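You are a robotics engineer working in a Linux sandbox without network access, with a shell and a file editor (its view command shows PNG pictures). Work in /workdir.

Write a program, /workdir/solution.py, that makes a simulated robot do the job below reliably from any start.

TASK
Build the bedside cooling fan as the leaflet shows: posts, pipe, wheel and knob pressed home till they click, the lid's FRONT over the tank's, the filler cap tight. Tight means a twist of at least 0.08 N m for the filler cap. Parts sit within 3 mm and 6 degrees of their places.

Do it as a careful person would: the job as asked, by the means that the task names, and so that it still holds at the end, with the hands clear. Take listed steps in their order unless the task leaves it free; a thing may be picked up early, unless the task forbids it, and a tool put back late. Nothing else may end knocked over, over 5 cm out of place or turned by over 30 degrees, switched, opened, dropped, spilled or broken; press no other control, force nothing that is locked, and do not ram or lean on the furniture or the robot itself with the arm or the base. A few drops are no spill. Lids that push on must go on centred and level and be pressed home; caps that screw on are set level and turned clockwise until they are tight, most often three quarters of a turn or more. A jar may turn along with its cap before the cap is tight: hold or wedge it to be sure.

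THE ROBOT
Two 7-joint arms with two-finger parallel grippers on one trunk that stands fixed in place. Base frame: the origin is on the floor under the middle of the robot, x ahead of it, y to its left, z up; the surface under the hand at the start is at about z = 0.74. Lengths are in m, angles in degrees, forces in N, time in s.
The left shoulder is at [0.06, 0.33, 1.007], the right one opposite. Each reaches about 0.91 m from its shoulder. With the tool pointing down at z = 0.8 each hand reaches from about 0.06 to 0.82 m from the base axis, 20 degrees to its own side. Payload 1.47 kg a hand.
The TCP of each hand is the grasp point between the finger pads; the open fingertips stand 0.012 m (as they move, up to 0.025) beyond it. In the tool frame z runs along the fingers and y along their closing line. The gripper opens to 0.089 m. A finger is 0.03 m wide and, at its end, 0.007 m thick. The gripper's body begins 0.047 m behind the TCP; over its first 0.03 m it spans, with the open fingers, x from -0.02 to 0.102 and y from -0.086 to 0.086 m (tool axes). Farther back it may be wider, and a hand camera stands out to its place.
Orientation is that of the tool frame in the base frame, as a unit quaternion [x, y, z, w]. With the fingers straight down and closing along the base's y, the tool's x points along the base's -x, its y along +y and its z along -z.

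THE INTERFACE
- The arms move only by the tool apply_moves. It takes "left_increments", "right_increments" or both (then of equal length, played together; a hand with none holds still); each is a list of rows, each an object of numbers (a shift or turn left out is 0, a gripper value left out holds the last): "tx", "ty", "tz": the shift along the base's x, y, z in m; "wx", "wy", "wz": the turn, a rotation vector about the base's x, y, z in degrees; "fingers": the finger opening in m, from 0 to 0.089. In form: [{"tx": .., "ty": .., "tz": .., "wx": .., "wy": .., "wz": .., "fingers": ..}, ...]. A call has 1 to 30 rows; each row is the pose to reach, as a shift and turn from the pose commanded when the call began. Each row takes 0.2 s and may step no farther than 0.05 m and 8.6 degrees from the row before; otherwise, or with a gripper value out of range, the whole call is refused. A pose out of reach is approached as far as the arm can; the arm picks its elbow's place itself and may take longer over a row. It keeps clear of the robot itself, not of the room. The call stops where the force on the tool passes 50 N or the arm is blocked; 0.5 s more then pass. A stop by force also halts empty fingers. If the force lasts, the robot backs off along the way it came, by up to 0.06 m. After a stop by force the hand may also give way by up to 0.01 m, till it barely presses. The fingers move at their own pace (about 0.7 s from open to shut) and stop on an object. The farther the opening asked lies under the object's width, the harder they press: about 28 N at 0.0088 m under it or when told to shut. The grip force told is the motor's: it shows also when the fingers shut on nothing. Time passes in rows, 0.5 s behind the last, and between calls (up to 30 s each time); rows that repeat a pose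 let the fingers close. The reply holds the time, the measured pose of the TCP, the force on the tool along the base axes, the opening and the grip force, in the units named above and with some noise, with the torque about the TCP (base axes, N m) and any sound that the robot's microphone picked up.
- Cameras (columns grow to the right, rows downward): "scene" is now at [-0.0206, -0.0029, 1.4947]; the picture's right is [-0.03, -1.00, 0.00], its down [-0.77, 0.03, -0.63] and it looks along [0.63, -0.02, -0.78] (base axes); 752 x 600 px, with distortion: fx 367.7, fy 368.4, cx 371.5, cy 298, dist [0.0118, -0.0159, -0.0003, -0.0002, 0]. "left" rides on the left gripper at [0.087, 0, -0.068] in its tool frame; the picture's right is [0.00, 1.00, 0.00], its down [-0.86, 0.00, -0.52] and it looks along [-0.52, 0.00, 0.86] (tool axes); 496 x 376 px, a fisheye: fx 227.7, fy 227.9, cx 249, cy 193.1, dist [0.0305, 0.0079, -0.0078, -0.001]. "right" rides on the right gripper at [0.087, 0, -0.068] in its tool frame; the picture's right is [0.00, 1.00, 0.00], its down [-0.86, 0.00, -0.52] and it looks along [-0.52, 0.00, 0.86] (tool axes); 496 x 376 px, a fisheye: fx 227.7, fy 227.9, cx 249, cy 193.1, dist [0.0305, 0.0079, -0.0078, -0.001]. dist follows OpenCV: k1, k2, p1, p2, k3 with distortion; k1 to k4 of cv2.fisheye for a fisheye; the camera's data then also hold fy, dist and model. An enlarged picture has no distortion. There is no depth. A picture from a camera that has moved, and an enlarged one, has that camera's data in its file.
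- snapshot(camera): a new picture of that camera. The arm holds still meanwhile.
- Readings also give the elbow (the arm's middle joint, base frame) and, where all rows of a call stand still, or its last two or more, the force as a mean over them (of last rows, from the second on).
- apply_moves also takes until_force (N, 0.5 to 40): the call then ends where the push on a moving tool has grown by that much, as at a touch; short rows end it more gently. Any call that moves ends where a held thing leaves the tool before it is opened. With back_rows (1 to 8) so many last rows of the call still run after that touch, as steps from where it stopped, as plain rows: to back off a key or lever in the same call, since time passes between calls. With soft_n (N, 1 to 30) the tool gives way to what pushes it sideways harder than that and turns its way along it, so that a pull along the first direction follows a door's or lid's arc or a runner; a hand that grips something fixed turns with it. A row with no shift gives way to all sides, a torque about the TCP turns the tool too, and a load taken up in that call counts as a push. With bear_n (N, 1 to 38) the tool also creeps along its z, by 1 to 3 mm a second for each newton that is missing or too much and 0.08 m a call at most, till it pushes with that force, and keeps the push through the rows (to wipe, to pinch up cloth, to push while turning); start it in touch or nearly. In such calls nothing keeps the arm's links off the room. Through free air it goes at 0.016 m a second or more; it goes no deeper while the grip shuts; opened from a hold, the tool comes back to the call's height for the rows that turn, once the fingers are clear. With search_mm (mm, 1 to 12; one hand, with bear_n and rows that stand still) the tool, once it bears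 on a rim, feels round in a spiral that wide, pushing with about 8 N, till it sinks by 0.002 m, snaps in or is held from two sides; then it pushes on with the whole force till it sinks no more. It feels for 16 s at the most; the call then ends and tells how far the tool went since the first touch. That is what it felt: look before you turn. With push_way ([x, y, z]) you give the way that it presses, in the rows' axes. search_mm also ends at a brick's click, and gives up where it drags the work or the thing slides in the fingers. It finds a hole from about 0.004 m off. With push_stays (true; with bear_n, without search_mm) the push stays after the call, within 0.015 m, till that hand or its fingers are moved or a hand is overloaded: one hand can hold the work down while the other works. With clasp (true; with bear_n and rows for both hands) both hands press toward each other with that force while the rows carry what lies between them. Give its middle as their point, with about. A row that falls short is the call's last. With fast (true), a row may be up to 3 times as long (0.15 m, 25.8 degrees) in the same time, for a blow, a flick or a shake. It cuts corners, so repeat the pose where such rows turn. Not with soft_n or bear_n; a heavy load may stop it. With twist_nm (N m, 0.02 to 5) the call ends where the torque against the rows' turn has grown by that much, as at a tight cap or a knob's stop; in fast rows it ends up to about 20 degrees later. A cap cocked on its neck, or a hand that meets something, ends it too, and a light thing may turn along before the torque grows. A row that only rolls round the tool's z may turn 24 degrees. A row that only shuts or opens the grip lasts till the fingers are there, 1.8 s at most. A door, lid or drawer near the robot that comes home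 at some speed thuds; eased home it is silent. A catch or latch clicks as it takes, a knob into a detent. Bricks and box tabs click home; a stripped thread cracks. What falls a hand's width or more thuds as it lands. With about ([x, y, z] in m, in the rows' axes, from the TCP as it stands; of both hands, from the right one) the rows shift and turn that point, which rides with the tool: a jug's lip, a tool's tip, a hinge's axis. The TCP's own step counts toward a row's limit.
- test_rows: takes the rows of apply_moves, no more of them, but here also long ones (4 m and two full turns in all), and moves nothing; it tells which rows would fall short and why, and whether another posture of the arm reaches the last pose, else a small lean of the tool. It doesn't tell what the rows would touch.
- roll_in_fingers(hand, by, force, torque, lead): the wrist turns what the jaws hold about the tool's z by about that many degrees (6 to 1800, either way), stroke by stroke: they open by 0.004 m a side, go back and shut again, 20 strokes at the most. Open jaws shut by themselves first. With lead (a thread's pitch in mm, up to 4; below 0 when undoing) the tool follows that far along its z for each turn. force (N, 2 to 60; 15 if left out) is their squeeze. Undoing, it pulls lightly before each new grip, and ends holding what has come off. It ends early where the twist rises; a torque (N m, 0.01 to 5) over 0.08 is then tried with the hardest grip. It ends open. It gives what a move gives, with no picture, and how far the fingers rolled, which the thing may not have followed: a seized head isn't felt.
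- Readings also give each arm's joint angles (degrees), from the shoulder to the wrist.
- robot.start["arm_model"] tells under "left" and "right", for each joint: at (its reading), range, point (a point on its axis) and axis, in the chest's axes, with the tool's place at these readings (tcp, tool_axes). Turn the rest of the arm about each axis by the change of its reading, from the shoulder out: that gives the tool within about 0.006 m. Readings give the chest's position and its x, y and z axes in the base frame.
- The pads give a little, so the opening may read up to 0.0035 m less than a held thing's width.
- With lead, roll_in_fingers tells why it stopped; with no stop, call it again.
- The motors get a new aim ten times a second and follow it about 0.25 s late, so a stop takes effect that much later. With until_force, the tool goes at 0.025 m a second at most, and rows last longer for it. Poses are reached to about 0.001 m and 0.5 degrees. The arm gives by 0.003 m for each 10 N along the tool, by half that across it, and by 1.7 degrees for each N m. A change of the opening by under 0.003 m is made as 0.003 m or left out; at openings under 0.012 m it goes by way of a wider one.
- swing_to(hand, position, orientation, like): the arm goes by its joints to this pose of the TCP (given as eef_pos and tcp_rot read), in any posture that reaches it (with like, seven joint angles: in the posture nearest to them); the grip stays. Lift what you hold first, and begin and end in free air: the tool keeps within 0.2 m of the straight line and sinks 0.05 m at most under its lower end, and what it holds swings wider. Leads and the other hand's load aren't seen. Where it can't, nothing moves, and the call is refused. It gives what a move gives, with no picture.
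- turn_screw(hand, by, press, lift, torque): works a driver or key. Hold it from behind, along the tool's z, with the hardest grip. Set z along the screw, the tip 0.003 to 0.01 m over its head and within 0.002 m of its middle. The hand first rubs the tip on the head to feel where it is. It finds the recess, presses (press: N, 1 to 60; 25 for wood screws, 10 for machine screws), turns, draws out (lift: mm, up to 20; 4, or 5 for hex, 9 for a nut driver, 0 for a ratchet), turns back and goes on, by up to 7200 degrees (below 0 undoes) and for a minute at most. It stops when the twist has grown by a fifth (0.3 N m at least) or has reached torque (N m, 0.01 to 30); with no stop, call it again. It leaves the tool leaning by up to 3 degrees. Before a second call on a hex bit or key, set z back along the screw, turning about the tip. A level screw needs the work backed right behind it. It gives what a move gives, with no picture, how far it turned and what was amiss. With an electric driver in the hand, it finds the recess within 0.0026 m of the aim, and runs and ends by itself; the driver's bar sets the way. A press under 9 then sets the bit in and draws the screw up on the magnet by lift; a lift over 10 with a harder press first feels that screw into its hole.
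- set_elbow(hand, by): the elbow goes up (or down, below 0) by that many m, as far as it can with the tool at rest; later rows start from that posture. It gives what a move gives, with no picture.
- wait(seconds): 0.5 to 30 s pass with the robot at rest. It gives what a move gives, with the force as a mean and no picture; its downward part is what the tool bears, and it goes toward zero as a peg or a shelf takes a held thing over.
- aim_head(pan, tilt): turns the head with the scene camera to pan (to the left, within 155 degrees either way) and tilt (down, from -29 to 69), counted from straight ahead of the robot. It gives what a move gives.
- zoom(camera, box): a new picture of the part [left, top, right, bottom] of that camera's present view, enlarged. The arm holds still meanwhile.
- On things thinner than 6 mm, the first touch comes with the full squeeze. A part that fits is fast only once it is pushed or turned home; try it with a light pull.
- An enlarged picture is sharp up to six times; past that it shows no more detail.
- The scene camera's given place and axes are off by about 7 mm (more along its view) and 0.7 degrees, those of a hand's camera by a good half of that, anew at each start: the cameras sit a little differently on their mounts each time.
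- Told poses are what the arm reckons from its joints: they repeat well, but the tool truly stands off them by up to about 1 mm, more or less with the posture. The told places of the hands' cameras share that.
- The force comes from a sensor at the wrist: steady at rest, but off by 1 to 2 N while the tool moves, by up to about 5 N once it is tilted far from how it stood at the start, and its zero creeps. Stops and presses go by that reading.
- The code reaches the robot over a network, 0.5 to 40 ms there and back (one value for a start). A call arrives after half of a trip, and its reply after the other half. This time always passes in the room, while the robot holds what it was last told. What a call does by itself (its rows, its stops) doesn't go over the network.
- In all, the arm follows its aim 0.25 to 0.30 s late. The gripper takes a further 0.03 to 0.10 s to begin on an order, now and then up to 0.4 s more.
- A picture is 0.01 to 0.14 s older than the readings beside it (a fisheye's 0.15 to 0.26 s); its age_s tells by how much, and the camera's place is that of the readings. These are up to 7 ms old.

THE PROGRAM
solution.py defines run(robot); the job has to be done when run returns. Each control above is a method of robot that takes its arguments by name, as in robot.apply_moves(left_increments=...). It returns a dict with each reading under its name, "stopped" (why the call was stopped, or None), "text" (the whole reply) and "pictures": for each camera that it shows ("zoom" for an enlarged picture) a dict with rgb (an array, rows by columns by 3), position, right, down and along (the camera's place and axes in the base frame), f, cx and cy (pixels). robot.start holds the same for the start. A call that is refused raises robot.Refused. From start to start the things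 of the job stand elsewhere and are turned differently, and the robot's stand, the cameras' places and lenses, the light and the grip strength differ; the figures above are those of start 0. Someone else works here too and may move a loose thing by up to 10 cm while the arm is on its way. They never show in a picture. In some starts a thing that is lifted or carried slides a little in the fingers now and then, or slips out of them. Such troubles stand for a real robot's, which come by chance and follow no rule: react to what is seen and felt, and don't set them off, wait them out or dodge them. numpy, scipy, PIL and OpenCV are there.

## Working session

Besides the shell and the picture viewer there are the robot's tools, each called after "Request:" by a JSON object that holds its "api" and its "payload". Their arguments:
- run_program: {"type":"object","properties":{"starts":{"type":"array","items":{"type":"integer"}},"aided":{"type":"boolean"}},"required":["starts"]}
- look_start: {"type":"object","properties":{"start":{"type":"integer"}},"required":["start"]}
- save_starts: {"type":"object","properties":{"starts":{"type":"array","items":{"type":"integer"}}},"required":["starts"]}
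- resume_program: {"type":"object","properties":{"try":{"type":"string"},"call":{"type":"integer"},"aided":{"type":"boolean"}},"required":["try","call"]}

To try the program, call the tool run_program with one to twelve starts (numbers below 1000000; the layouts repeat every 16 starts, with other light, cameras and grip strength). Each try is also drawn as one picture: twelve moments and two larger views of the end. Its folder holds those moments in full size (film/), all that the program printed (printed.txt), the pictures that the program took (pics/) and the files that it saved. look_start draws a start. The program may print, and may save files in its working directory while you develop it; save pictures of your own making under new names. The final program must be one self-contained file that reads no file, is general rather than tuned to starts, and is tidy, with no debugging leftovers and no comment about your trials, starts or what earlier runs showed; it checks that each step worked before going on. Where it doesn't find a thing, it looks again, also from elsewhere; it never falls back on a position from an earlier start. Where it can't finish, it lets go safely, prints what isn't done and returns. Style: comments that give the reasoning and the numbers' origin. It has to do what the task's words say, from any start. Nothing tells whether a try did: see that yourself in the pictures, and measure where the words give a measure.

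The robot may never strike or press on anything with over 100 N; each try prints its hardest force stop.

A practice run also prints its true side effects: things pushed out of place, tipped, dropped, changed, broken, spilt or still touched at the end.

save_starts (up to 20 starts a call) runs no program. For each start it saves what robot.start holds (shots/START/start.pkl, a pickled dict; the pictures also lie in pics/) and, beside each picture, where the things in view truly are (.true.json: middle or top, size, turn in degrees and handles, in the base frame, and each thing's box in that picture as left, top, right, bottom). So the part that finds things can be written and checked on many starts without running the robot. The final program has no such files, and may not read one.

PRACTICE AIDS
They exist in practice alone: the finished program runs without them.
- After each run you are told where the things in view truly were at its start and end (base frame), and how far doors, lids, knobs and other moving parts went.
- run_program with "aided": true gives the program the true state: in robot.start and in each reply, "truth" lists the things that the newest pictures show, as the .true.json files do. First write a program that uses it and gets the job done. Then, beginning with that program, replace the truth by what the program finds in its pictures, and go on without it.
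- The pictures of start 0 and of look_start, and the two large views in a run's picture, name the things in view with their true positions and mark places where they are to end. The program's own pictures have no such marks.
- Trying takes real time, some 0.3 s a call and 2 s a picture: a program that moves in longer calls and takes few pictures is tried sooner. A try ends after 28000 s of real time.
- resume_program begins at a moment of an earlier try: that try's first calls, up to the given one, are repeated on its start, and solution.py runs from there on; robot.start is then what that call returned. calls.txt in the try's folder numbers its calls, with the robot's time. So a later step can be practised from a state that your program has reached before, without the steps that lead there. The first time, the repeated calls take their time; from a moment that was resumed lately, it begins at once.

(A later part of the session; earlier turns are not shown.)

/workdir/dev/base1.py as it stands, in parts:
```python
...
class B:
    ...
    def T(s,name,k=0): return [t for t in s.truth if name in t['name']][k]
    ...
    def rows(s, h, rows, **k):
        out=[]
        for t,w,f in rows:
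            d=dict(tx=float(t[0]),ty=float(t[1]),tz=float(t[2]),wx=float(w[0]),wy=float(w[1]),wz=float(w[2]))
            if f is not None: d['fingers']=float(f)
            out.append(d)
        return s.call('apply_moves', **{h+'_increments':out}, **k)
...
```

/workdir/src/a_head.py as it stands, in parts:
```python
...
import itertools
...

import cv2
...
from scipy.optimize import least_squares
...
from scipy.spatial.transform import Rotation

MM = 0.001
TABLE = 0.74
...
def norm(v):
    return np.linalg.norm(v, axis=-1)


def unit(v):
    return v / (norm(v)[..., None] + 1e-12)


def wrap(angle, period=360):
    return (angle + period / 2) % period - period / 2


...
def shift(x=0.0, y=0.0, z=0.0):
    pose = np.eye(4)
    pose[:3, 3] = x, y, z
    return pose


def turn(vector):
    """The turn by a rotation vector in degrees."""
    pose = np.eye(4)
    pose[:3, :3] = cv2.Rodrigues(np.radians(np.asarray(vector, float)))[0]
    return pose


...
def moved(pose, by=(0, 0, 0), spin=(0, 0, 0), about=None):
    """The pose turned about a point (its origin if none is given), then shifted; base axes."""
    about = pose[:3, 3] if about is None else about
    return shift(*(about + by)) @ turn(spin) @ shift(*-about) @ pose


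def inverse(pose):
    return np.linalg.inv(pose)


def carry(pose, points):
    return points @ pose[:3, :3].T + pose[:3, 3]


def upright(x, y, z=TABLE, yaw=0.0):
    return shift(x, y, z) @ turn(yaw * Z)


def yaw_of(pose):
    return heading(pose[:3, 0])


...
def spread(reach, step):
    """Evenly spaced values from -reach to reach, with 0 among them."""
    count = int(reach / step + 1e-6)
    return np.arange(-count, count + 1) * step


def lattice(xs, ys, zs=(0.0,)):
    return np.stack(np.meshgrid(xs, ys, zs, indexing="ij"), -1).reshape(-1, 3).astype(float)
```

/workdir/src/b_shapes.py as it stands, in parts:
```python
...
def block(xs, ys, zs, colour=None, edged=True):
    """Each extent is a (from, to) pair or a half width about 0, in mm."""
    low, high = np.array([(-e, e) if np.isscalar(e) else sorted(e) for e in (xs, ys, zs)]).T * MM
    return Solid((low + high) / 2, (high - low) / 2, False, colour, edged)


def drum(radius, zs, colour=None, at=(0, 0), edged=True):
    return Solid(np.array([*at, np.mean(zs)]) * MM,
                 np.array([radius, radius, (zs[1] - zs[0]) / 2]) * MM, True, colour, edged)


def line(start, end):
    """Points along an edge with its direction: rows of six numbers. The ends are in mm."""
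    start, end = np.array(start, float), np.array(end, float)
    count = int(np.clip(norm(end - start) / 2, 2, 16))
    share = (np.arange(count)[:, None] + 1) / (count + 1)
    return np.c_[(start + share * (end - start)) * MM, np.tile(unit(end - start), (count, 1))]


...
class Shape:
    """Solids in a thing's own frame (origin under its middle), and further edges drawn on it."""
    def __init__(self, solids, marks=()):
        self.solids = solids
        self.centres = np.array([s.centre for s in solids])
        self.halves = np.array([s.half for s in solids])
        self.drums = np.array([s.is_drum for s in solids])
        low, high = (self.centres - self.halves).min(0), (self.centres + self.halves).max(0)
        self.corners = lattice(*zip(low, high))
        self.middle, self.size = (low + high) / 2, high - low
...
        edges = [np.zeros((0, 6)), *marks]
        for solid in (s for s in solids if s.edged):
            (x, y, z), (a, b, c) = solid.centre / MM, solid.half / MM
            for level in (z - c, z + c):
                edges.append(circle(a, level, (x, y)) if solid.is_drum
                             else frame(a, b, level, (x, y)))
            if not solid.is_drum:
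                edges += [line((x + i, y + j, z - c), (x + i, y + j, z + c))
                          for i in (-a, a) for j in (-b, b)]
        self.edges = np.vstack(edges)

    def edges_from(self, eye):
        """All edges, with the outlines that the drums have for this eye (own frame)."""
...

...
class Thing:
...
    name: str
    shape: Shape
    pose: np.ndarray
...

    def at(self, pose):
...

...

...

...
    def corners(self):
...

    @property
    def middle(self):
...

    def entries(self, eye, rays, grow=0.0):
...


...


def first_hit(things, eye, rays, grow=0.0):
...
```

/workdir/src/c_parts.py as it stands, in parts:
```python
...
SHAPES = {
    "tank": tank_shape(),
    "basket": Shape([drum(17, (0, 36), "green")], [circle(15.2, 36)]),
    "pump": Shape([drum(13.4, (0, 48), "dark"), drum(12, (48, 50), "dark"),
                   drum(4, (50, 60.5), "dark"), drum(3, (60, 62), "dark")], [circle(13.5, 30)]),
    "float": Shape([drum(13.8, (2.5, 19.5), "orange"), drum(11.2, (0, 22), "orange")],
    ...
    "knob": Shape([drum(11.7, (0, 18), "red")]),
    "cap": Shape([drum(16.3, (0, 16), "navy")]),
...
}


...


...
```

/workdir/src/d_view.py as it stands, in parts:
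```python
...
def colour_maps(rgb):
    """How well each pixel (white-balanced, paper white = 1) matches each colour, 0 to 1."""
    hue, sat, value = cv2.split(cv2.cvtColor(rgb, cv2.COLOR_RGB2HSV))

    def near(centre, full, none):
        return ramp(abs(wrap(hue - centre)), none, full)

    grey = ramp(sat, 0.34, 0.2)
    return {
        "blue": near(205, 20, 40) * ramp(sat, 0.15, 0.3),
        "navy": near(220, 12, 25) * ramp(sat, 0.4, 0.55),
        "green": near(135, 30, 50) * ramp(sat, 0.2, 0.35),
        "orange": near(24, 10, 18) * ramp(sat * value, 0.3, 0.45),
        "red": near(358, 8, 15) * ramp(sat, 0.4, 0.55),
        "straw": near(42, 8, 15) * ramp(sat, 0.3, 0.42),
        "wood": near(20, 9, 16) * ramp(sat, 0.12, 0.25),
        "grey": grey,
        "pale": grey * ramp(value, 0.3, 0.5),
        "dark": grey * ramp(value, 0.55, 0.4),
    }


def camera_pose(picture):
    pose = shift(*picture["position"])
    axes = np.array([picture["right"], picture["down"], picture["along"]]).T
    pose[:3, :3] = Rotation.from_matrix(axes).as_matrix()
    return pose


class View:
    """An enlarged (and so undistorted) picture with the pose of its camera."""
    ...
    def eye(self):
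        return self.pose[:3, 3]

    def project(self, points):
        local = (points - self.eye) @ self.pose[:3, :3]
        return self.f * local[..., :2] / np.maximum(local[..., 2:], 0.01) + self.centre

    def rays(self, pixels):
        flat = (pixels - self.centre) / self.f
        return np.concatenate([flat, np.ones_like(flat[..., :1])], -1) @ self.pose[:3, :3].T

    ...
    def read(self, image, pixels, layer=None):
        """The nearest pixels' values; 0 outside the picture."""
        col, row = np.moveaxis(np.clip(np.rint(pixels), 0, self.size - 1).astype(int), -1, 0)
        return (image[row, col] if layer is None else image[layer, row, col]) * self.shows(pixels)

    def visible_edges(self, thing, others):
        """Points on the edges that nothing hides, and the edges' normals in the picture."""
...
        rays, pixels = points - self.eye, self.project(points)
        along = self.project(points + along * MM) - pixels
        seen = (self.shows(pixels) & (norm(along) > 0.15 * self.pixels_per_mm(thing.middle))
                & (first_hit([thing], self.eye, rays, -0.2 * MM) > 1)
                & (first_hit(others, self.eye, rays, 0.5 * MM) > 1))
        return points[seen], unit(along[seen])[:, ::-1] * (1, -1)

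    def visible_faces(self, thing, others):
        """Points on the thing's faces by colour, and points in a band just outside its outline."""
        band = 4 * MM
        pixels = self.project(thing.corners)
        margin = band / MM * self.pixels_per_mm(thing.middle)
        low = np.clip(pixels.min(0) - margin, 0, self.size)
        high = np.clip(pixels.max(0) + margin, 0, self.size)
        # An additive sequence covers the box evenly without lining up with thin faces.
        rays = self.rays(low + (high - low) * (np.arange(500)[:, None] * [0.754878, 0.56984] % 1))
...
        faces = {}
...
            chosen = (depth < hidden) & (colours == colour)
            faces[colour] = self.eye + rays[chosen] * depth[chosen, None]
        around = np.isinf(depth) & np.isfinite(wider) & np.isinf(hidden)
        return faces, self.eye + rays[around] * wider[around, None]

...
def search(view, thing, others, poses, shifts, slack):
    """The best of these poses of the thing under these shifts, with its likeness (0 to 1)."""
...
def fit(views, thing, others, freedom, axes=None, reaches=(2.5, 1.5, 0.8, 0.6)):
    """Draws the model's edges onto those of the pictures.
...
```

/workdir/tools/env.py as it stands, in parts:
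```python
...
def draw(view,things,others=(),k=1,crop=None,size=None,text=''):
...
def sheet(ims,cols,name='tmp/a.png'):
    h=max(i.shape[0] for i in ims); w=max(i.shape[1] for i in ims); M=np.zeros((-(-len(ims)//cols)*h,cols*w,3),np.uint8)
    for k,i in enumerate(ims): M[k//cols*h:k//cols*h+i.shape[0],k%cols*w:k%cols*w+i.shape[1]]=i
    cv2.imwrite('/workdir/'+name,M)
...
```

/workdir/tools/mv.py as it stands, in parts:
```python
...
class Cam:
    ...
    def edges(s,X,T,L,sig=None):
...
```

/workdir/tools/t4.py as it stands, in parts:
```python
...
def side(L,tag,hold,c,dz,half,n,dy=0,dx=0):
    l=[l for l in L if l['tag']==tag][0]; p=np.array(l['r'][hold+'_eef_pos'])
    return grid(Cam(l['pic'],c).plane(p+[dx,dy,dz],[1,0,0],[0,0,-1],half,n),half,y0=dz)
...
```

View /workdir/tmp/a.png

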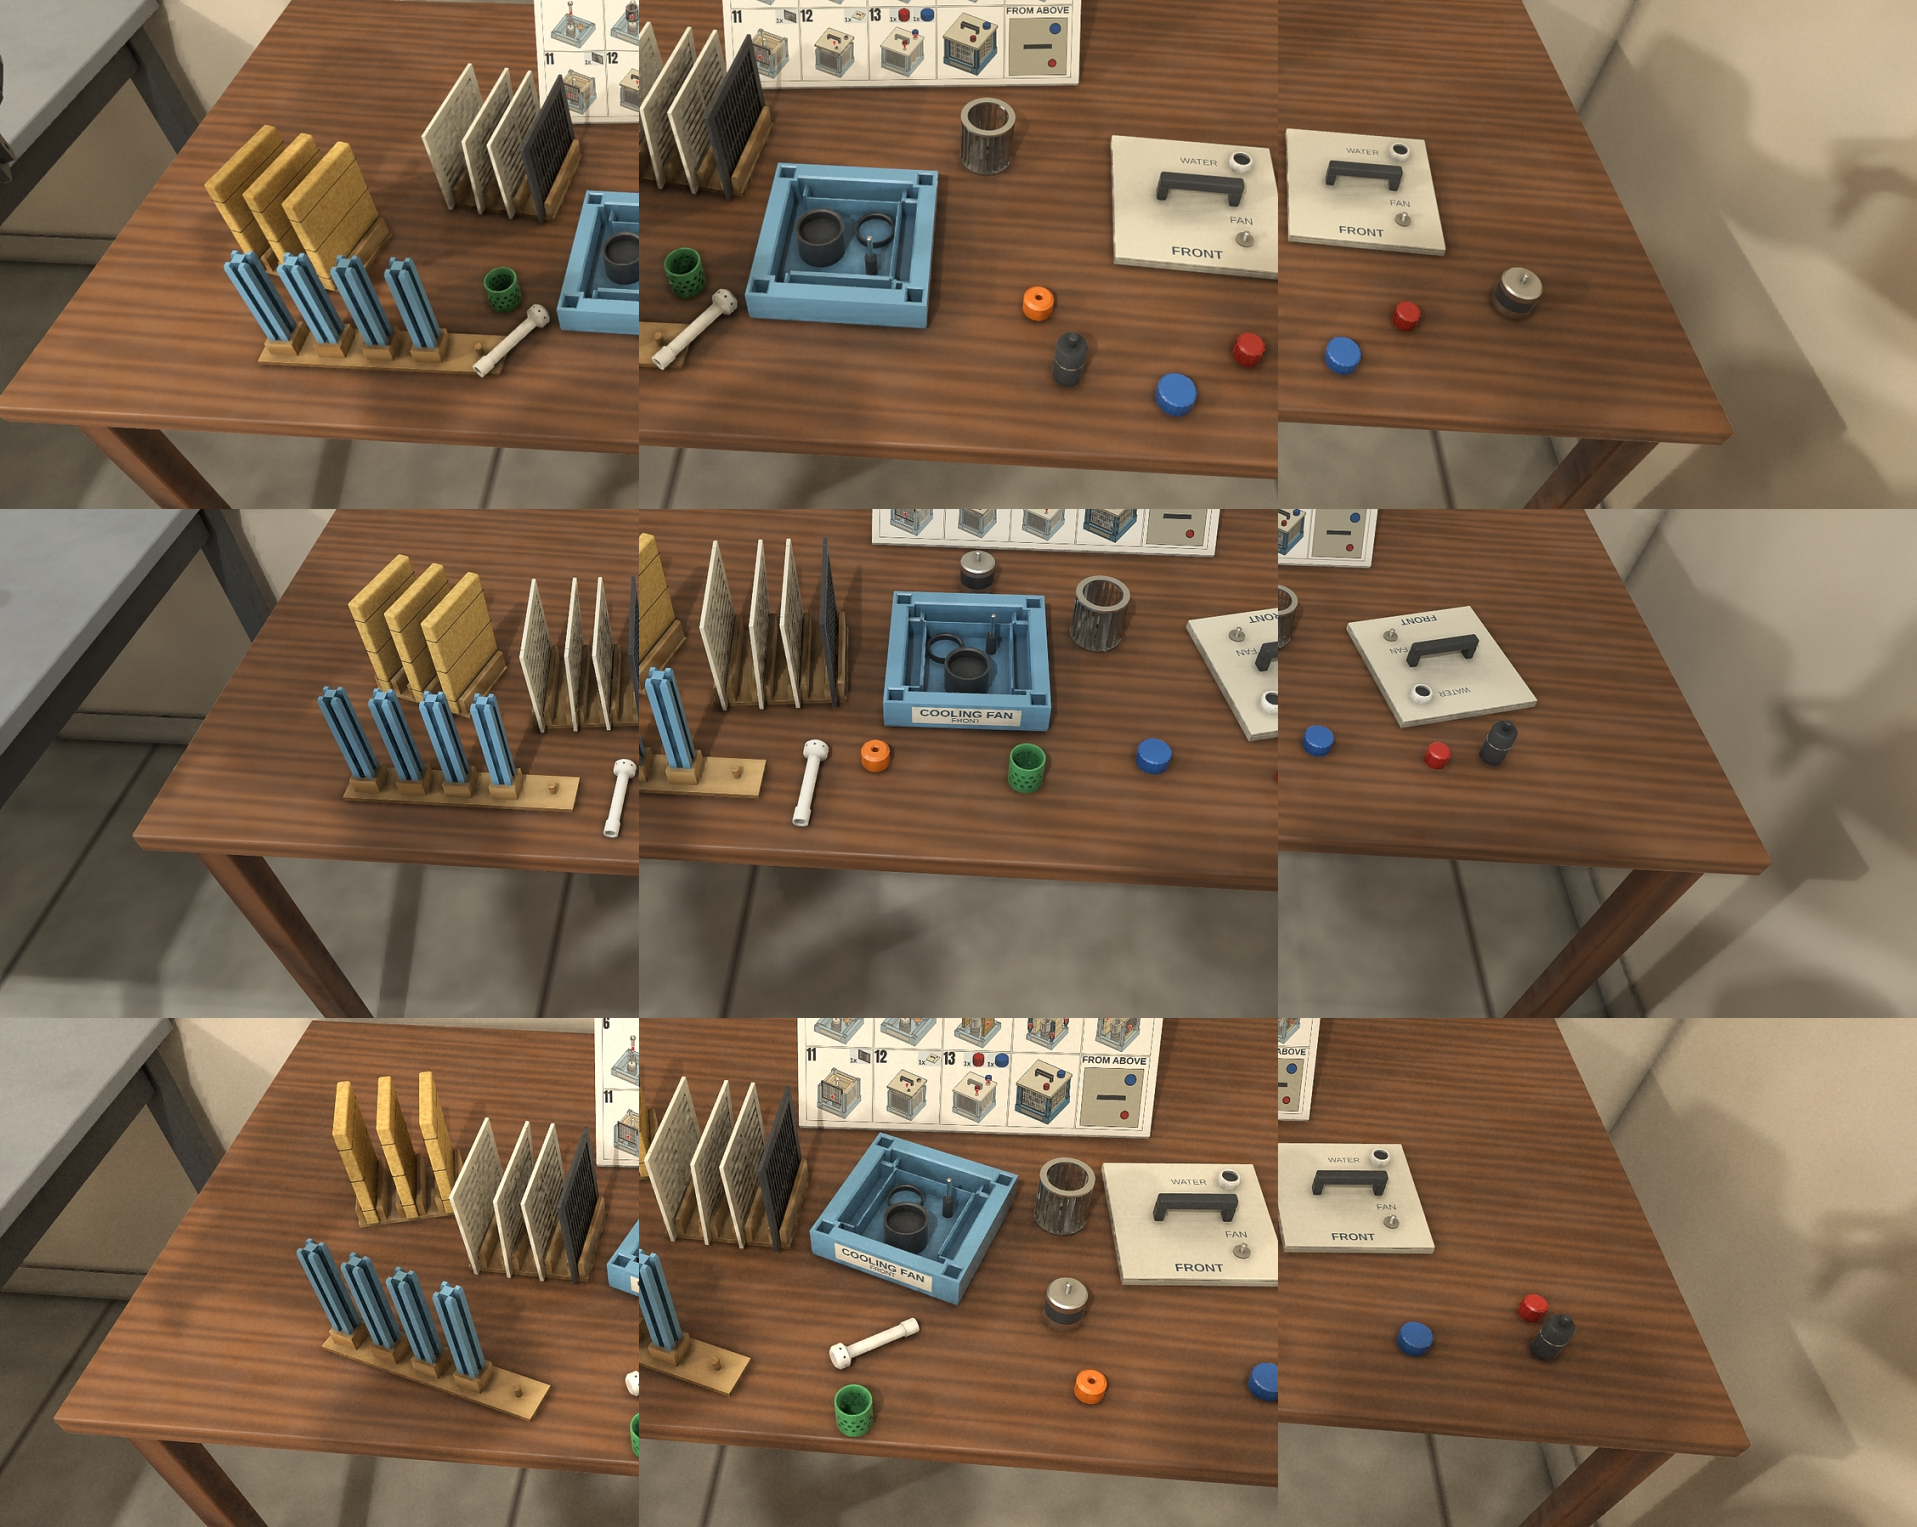

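```bash
cd /workdir; python3 - <<'E'
s=open('src/a_head.py').read()
s=s.replace('''from dataclasses import dataclass
''','''from dataclasses import dataclass, replace
from functools import cached_property
''').replace('''from scipy.spatial.transform''','''from scipy.spatial import ConvexHull
from scipy.spatial.transform''')
open('src/a_head.py','w').write(s)

s=open('src/b_shapes.py').read()
s=s[:s.index('@dataclass(eq=False)')]+'''@dataclass(frozen=True, eq=False)
class Thing:
    """A shape at a pose. Its load (what stands in it) is posed in its frame and moves with it."""
    name: str
    shape: Shape
    pose: np.ndarray
    load: tuple = ()

    def at(self, pose):
        return replace(self, pose=pose)

    @cached_property
    def pieces(self):
        return [replace(self, load=())] + [piece for part in self.load
                                           for piece in part.at(self.pose @ part.pose).pieces]

    @cached_property
    def inward(self):
        return inverse(self.pose)

    @cached_property
    def corners(self):
        return np.vstack([carry(piece.pose, piece.shape.corners) for piece in self.pieces])

    @property
    def middle(self):
        return self.corners.mean(0)

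    def entries(self, eye, rays, grow=0.0):
        return self.shape.entries(carry(self.inward, eye), rays @ self.pose[:3, :3], grow)


def pieces_of(things):
    return [piece for thing in things for piece in thing.pieces]


def first_hit(things, eye, rays, grow=0.0):
    """For each ray, how many ray lengths from the eye it meets one of the things."""
    depth, directions = np.full(len(rays), np.inf), unit(rays)
    for piece in pieces_of(things):
        way = carry(piece.pose, piece.shape.middle) - eye
        near = way @ way - (directions @ way) ** 2 < (piece.shape.radius + 2 * grow) ** 2
        if near.any():
            depth[near] = np.minimum(depth[near], piece.entries(eye, rays[near], grow).min(1))
    return depth


def gaps_to(things, points, radii, enough=0.05):
    """How far each ball is from the table and the things; exact where that is under enough."""
    flat, radii = points.reshape(-1, 3), np.broadcast_to(radii, points.shape[:-1]).ravel()
    distance = flat[:, 2] - TABLE
    for piece in pieces_of(things):
        local = carry(piece.inward, flat)
        near = (abs(local - piece.shape.middle) - piece.shape.size / 2).max(1) < radii + enough
        if near.any():
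            distance[near] = np.minimum(distance[near], piece.shape.distance(local[near]))
    return np.minimum(distance - radii, enough).reshape(points.shape[:-1])


'''
s=s.replace('''        self.height = high[2]
''','''        self.height, self.radius = high[2], norm(self.size) / 2
''')
open('src/b_shapes.py','w').write(s)

s=open('src/d_view.py').read()
s=s.replace('''        edges = thing.shape.edges_from(carry(inverse(thing.pose), self.eye))
        points, along = carry(thing.pose, edges[:, :3]), edges[:, 3:] @ thing.pose[:3, :3].T
''','''        edges = [(piece.pose, piece.shape.edges_from(carry(piece.inward, self.eye)))
                 for piece in thing.pieces]
        points = np.vstack([carry(pose, rows[:, :3]) for pose, rows in edges])
        along = np.vstack([rows[:, 3:] @ pose[:3, :3].T for pose, rows in edges])
''')
s=s.replace('''        depths, wider = thing.entries(self.eye, rays), first_hit([thing], self.eye, rays, band)
        depth, hidden = depths.min(1), first_hit(others, self.eye, rays)
        colours = np.array([s.colour or "" for s in thing.shape.solids])[depths.argmin(1)]
''','''        depths = np.hstack([piece.entries(self.eye, rays) for piece in thing.pieces])
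        depth, wider = depths.min(1), first_hit([thing], self.eye, rays, band)
        hidden = first_hit(others, self.eye, rays)
        colours = np.array([solid.colour or "" for piece in thing.pieces
                            for solid in piece.shape.solids])[depths.argmin(1)]
''')
s=s.replace('for colour in set(colours[depth < hidden]) - {""}:','for colour in sorted(set(colours[depth < hidden]) - {""}):')
open('src/d_view.py','w').write(s)

s=open('src/c_parts.py').read()
s=s.replace('''    "cap": Shape([drum(16.3, (0, 16), "navy")]),
}
''','''    "cap": Shape([drum(16.3, (0, 16), "navy")]),
    "leaflet": Shape([block(210, 2, (0, 297), "pale")]),
    "pad rack": Shape([block(40, 63, (0, 28), edged=False)]),
    "panel rack": Shape([block(50, 68, (0, 28), edged=False)]),
    "post rack": Shape([block((-90, 156), 22, (0, 6), "straw"), block(84, 15, (6, 22), None, False),
                        drum(4, (6, 20), None, (131, 0), False)]),
}


def part(name, x=0.0, y=0.0, z=0.0, yaw=0.0, load=()):
    """A thing of the kit at a place given in mm."""
    return Thing(name, SHAPES[name], upright(x * MM, y * MM, z * MM, yaw), tuple(load))


RACKS = (part("post rack", load=[part("post", x, 0, 8) for x in (69, 23, -23, -69)]),
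         part("pad rack", load=[part("pad", 0, y, 6) for y in (-46, 0, 46)]),
         part("panel rack", load=[part("panel", 0, y, 6) for y in (57, 19, -19)]
              + [part("grille", 0, -57, 6)]))

''')
open('src/c_parts.py','w').write(s)
E
cat > src/e_survey.py <<'E'
# ---------------------------------------------------------------------------------------------
# Finding things on the table
# ---------------------------------------------------------------------------------------------

def stitch(pictures):
    """Enlarged pictures of a camera at rest differ only in scale and offset: joins them."""
    f = min(p["f"] for p in pictures)
    starts = np.array([np.array([-p["cx"], -p["cy"]]) * f / p["f"] for p in pictures])
    sizes = np.array([np.array(p["rgb"].shape[1::-1]) * f / p["f"] for p in pictures])
    low = starts.min(0)
    width, height = ((starts + sizes).max(0) - low).astype(int)
    rgb = np.zeros((height, width, 3), np.uint8)
    for picture, start in zip(pictures, starts):
        cv2.warpAffine(picture["rgb"], np.c_[np.eye(2) * f / picture["f"], start - low],
                       (width, height), rgb, borderMode=cv2.BORDER_TRANSPARENT)
    return {**pictures[0], "rgb": rgb, "f": f, "cx": -low[0], "cy": -low[1]}


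class Table:
    """The table's top: the hull of the largest patch of wood in a view."""

    def __init__(self, view):
        step = 0.005
        grid = lattice(np.arange(0.2, 1.1, step), spread(0.8, step))
        grid = grid.reshape(-1, len(spread(0.8, step)), 3) + TABLE * Z
        wood = (view.read(view.colour("wood"), view.project(grid)) > 0.5).astype(np.uint8)
        wood = cv2.morphologyEx(wood, cv2.MORPH_CLOSE, np.ones((3, 3)))
        # The legs are of the same wood, but under 0.1 m wide on the top's level.
        wood = cv2.morphologyEx(wood, cv2.MORPH_OPEN, np.ones((3, 25)))
        _, labels, stats, _ = cv2.connectedComponentsWithStats(wood)
        top = labels == 1 + stats[1:, cv2.CC_STAT_AREA].argmax()
        self.sides = ConvexHull(grid[top][:, :2]).equations.copy()
        # The board's front face shows too; it adds up to 0.03 m on the robot's side.
        self.sides[:, 2] += 0.03 * np.maximum(-self.sides[:, 0], 0)

    def margin(self, points):
        """How far inside the edge each point lies."""
        return -(points[..., :2] @ self.sides[:, :2].T + self.sides[:, 2]).max(-1)


def standing(thing):
    """The poses (over the base's origin) in which the thing can stand, a few degrees apart."""
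    if thing.name == "leaflet":  # it faces the robot and leans back on its stand
        return [upright(0, 0, yaw=yaw - 90) @ turn(-LEAFLET_LEAN * X) for yaw in spread(30, 3)]
    if thing.shape.drums[0]:
        return [upright(0, 0)]
    return [upright(0, 0, yaw=yaw) for yaw in range(0, 360, 6)]


def lying(thing):
    """The poses in which the thing lies on its side."""
    shape = thing.shape
    # The pipe rests on its thick head and its thinner socket, and so slopes by 3 degrees.
    slope, height = (3, 10 * MM) if thing.name == "pipe" else (0, shape.size[1] / 2)
    return [upright(0, 0, TABLE + height, yaw) @ turn((90 - slope) * X) @ shift(*-shape.middle)
            for yaw in range(0, 360, 8)]


def find(view, thing, others, rests, table):
    """Looks for the thing wherever the view shows its colour. Returns likeness and pose."""
    solids = [s for piece in thing.pieces for s in piece.shape.solids if s.colour]
    colour = max(sorted({s.colour for s in solids}), key=lambda name: sum(
        s.half @ np.roll(s.half, 1) for s in solids if s.colour == name))
    size = norm(np.ptp(thing.at(rests[0]).corners, axis=0))
    step, middle = np.clip(size / 25, 2 * MM, 7 * MM), thing.at(rests[0]).middle
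    xs, ys = np.arange(0.25, 1.1, step), spread(0.75, step)
    spots = lattice(xs, ys, [middle[2]])
    coloured = view.read(view.colour(colour), view.project(spots)) * (table.margin(spots) > -0.03)
    some = coloured > 0
    coloured[some] *= np.isinf(first_hit(others, view.eye, spots[some] - view.eye, 2 * MM))
    coloured = cv2.GaussianBlur(coloured.reshape(len(xs), -1), (0, 0), size / step / 7)
    count, labels = cv2.connectedComponents(
        (coloured > max(0.08, 0.3 * coloured.max())).astype(np.uint8))
    patches = [coloured * (labels == label) for label in range(1, count)]
    rough = []
    for patch in sorted(patches, key=np.max, reverse=True)[:6]:
        near = spots[patch.ravel() > 0.6 * patch.max()]
        for rest in rests:
            pose = moved(rest, (near.mean(0) - thing.at(rest).middle) * (1, 1, 0))
            rough.append(search(view, thing, others, [pose], near - near.mean(0), step / 2))
    best = (0.0, thing.pose)
    for _, pose in sorted(rough, key=lambda found: -found[0])[:8]:
        pose = fit([view], thing.at(pose), others, (5, 5, 2, 0.3, 0.3, 3), reaches=(5, 3, 2, 2))[0]
        best = max(best, search(view, thing, others, [pose], np.zeros((1, 3)), MM),
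                   key=lambda found: found[0])
    return best


E
sed -i 's/^SPINDLE_AT, NECK_AT = .*/&\nLEAFLET_LEAN = 15/' src/c_parts.py
cat > tools/t10.py <<'E'
from env import *
ims=[]
for d in sys.argv[1:]:
    L=pickle.load(open(glob.glob(f'runs/00[78]_start{d}')[0]+'/log.pkl','rb')); T=[l['pic'] for l in L if l['tag']=='tile']
    p=stitch([T[0],T[2],T[1]]); v=View(p,camera_pose(p),np.ones(3))
    px=v.project(lattice(np.arange(.45,.85,.02),spread(.55,.02),[TABLE])).astype(int); v.white=np.median(v.rgb[px[:,1],px[:,0]],0)/(0.52,0.39,0.31)
    pal=dict(blue=(255,200,100),navy=(255,0,0),green=(0,255,0),orange=(0,140,255),red=(0,0,255),straw=(0,255,255),wood=(20,40,80),pale=(255,255,255),dark=(160,0,160))
    im=sum(v.colour(k)[...,None]*np.array(c) for k,c in pal.items()).clip(0,255).astype(np.uint8)
    print(p['f'],v.size,v.white); ims.append(cv2.resize(im,None,fx=.66,fy=.66,interpolation=cv2.INTER_AREA))
sheet(ims,2)
E
python3 tools/t10.py 19 30 20 21 24 29
```

```text
977.4 [1756  637] [213.46 200.   167.74]
985.5 [1754  625] [205.77 200.   174.19]
989.7 [1745  653] [223.08 210.26 177.42]
943.3 [1707  652] [194.23 182.05 161.29]
1047.9 [1815  614] [188.46 192.31 183.87]
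1050.7 [1808  660] [253.85 241.03 206.45]
```

View /workdir/tmp/a.png

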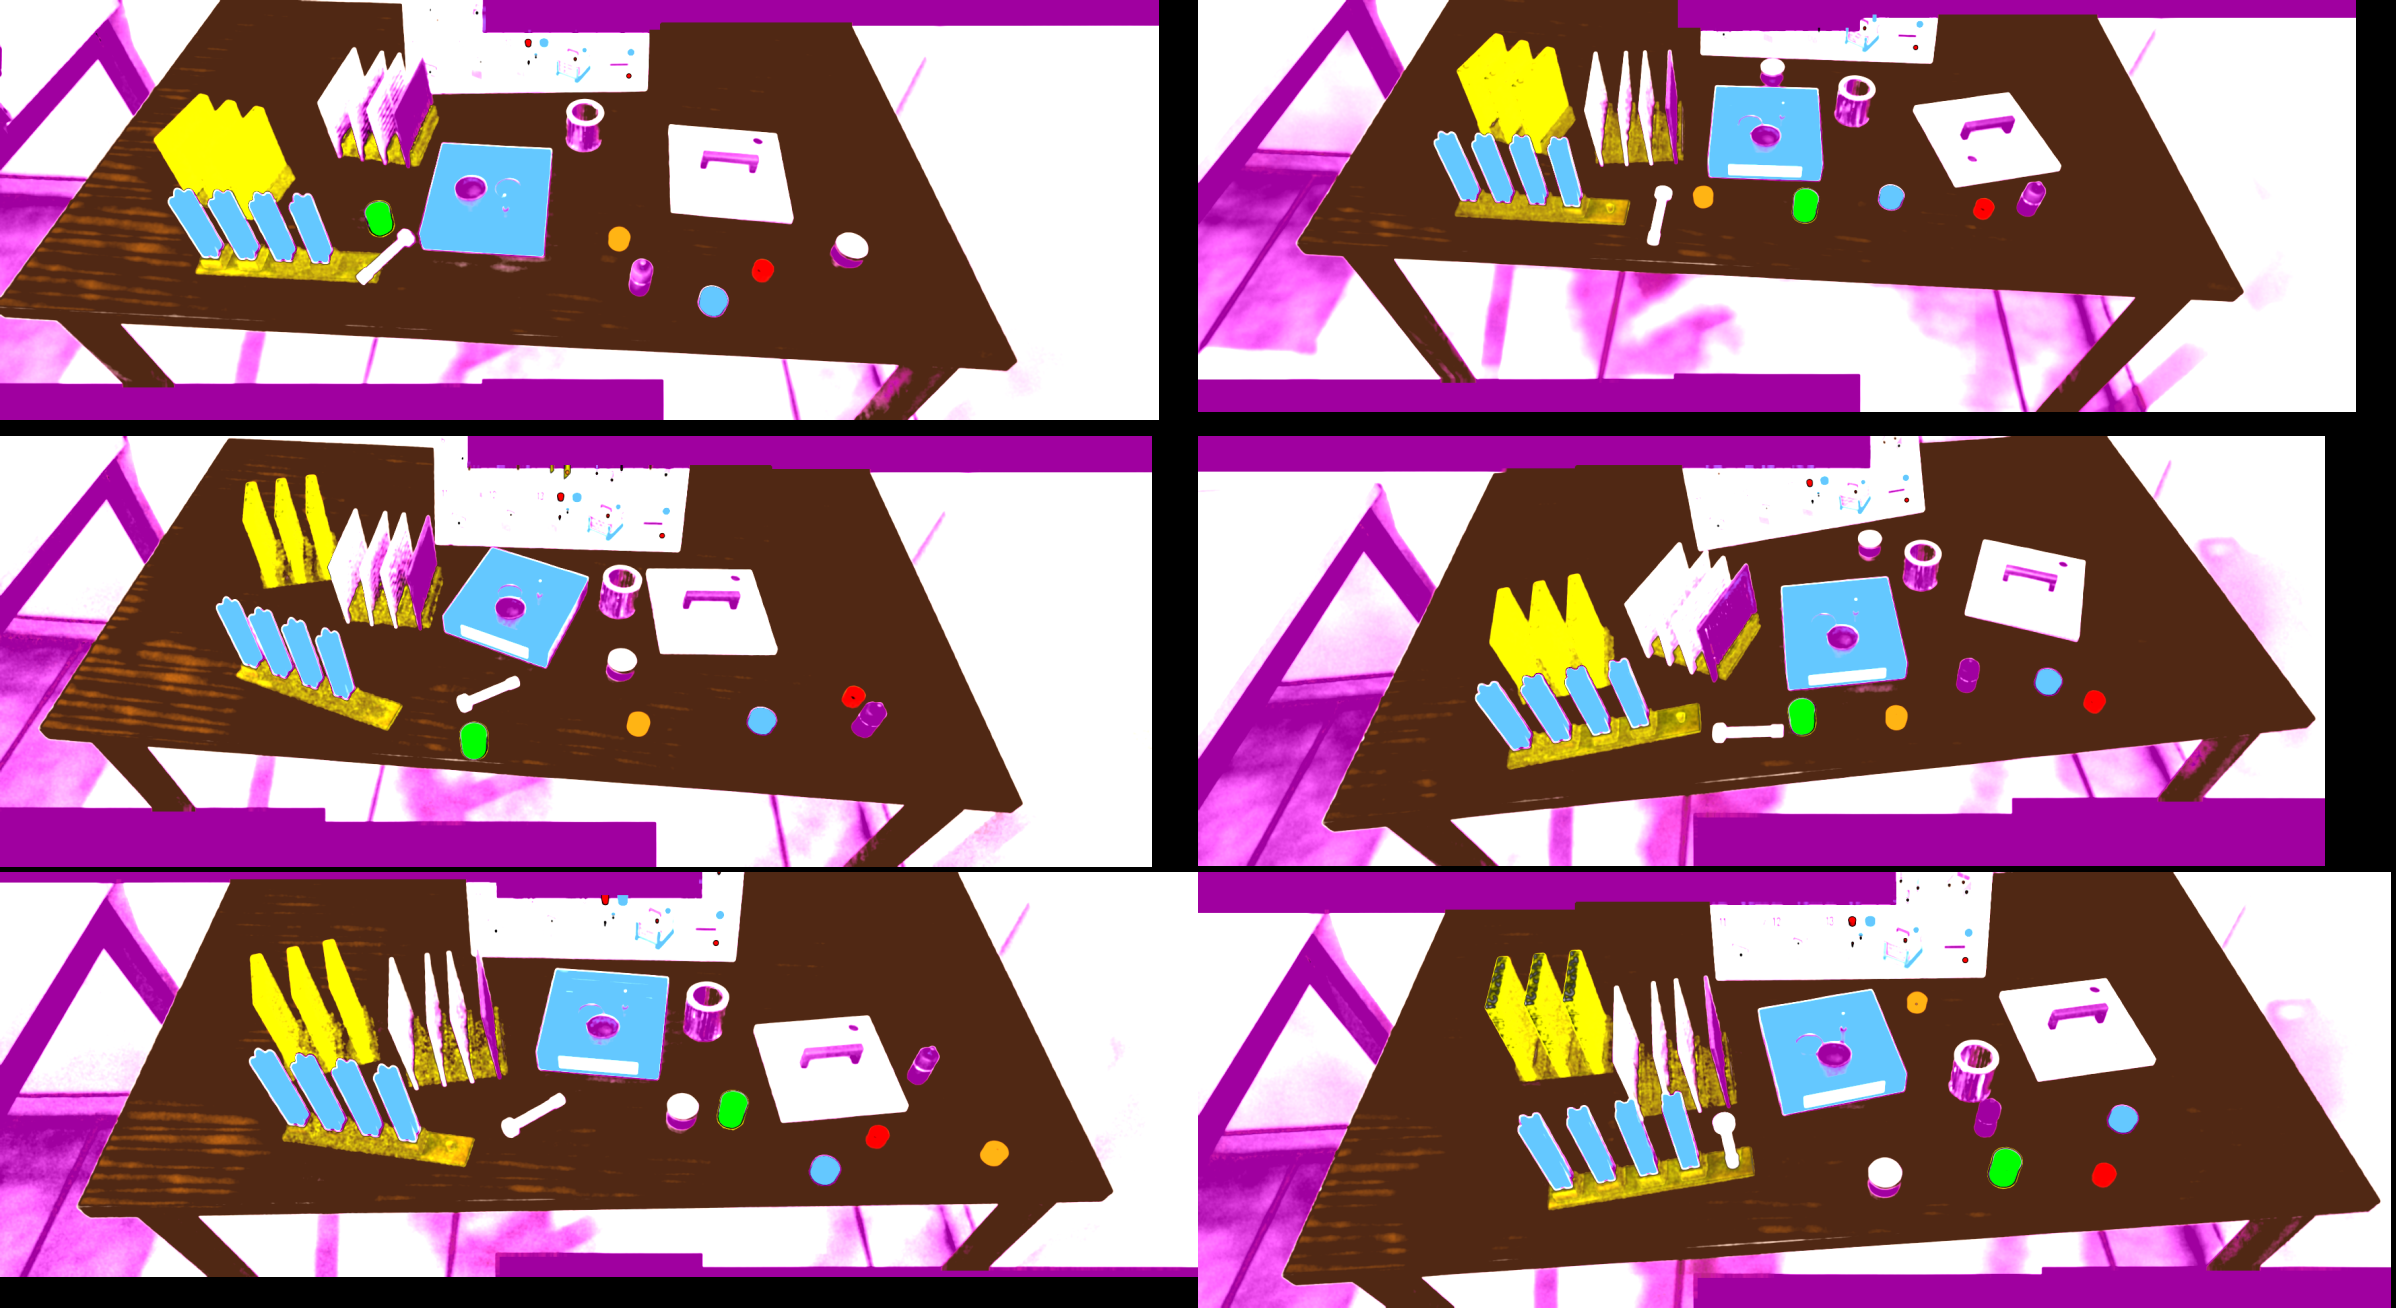

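```bash
cd /workdir; python3 - <<'E'
import sys,json; sys.path.insert(0,'/workdir/tools')
from env import *
p=json.load(open('runs/002_start0/pics/001_zoom.json')); p=p.get('camera',p) if 'position' not in p else p; p['rgb']=np.zeros((599,752,3)); v=View(p,camera_pose(p),1)
px=np.array([(113,693),(46,114),(845,72),(809,650)])*752/900
def res(x):
    P=upright(x[0],x[1],yaw=x[2]-90)@turn(-x[3]*X)
    return (v.project(carry(P,np.array([(-x[4],0,0),(-x[4],0,x[5]),(x[4],0,x[5]),(x[4],0,0)])))-px).ravel()
o=least_squares(res,[.85,0,0,15,.2,.3]); print(o.x*[1e3,1e3,1,1,1e3,1e3],o.fun)
E
python3 - <<'E'
s=open('/workdir/src/d_view.py').read()
s=s.replace('near(42, 8, 15)','near(48, 14, 21)')
open('/workdir/src/d_view.py','w').write(s)
E
```

```text
[917.25 -56.25   3.82  21.11 211.26 312.01] [ 1.54  0.84 -1.38 -2.07 -0.29  2.26  0.39 -1.01]
```

```bash
cd /workdir; python3 - <<'E'
s=open('/workdir/src/c_parts.py').read()
s=s.replace('LEAFLET_LEAN = 15','LEAFLET_LEAN = 20').replace('Shape([block(210, 2, (0, 297), "pale")])','''Shape([block(211, 2, (0, 80), "pale", False), block(211, 2, (80, 312), None, False)],
                     [line((-211, -2, 0), (211, -2, 0))]
                     + [line((x, -2, 0), (x, -2, 80)) for x in (-211, 211)])''')
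open('/workdir/src/c_parts.py','w').write(s)
s=open('/workdir/src/e_survey.py').read()
a=s.index('    solids = [s for piece'); b=s.index('    xs, ys = np.arange(0.25')
s=s[:a]+'''    colour, anchor = main_colour(thing)
    size = min(norm(np.ptp(thing.at(rests[0]).corners, axis=0)), 0.2)
    step, middle = np.clip(size / 25, 2 * MM, 7 * MM), carry(rests[0], anchor)
'''+s[b:]
s=s.replace('(near.mean(0) - thing.at(rest).middle)','(near.mean(0) - carry(rest, anchor))')
s=s.replace('''def find(''','''def main_colour(thing):
    """The colour of most of the thing's surface, and the middle of that part (own frame)."""
    areas, sums = {}, {}
    for piece in thing.at(np.eye(4)).pieces:
        for solid in (s for s in piece.shape.solids if s.colour):
            area = solid.half @ np.roll(solid.half, 1)
            areas[solid.colour] = areas.get(solid.colour, 0) + area
            sums[solid.colour] = sums.get(solid.colour, 0) + area * carry(piece.pose, solid.centre)
    colour = max(areas, key=areas.get)
    return colour, sums[colour] / areas[colour]


def find(''')
open('/workdir/src/e_survey.py','w').write(s)
E
cat > tools/t10.py <<'E'
from env import *
ims=[]
for d in sys.argv[1:]:
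    L=pickle.load(open(glob.glob(f'runs/00[78]_start{d}')[0]+'/log.pkl','rb')); T=[l['pic'] for l in L if l['tag']=='tile']
    TT={t['name'].split()[-1]:t for t in L[-1]['truth']}
    p=stitch([T[0],T[2],T[1]]); v=View(p,camera_pose(p),np.ones(3))
    px=v.project(lattice(np.arange(.45,.85,.02),spread(.55,.02),[TABLE])).astype(int); v.white=np.median(v.rgb[px[:,1],px[:,0]],0)/(0.52,0.39,0.31)
    tb=Table(v); found=[]; o=[]; t00=time.time()
    for t in [part('leaflet'),part('tank'),part('lid'),*RACKS]+[part(n) for n in 'basket float knob cap wheel motor pump pipe'.split()]:
        t0=time.time(); m,P=find(v,t,found,standing(t),tb)
        if t.name=='pipe': m,P=max((m,P),find(v,t,found,lying(t),tb),key=lambda f:f[0])
        t=t.at(P); found.append(t)
        o.append('%s %.2f'%(t.name[:5],m)+(' [%.0f]'%(norm(t.middle-TT[t.name]['centre'])*1e3) if t.name in TT else '')+(' %.0fs'%(time.time()-t0) if time.time()-t0>1.5 else '')+(' yaw%.0f'%wrap(yaw_of(P)-TT[t.name]['yaw']) if t.name in('tank','lid') else ''))
    print(d,', '.join(o),'%.0fs'%(time.time()-t00),flush=True)
    pickle.dump([(t.name,t.pose) for t in found],open(f'tmp/found{d}.pkl','wb'))
    ims.append(draw(v,found)[50:500,150:1500])
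sheet(ims[:3],1)
E
python3 tools/t10.py 19 21 29
```

```text
19 leafl 0.86 2s, tank 0.78 [14] 4s yaw0, lid 0.83 [17] 4s yaw1, post  0.71 2s, pad r 0.83, panel 0.71 4s, baske 0.84 [15], float 0.83 [16], knob 0.81, cap 0.89, wheel 0.75 [18], motor 0.84 [20], pump 0.75 [17], pipe 0.80 [17] 3s 21s
21 leafl 0.80 2s, tank 0.75 [9] 4s yaw0, lid 0.82 [11] 5s yaw0, post  0.62 2s, pad r 0.83, panel 0.75 4s, baske 0.86 [10], float 0.82 [10], knob 0.79, cap 0.86, wheel 0.76 [11], motor 0.82 [13], pump 0.72 [11], pipe 0.76 [10] 3s 22s
29 leafl 0.77 2s, tank 0.72 [6] 4s yaw-1, lid 0.78 [4] 5s yaw-0, post  0.56 2s, pad r 0.77, panel 0.67 5s, baske 0.86 [2], float 0.78 [6], knob 0.78, cap 0.85, wheel 0.75 [3], motor 0.82 [2], pump 0.70 [2], pipe 0.75 [11] 4s 25s
```

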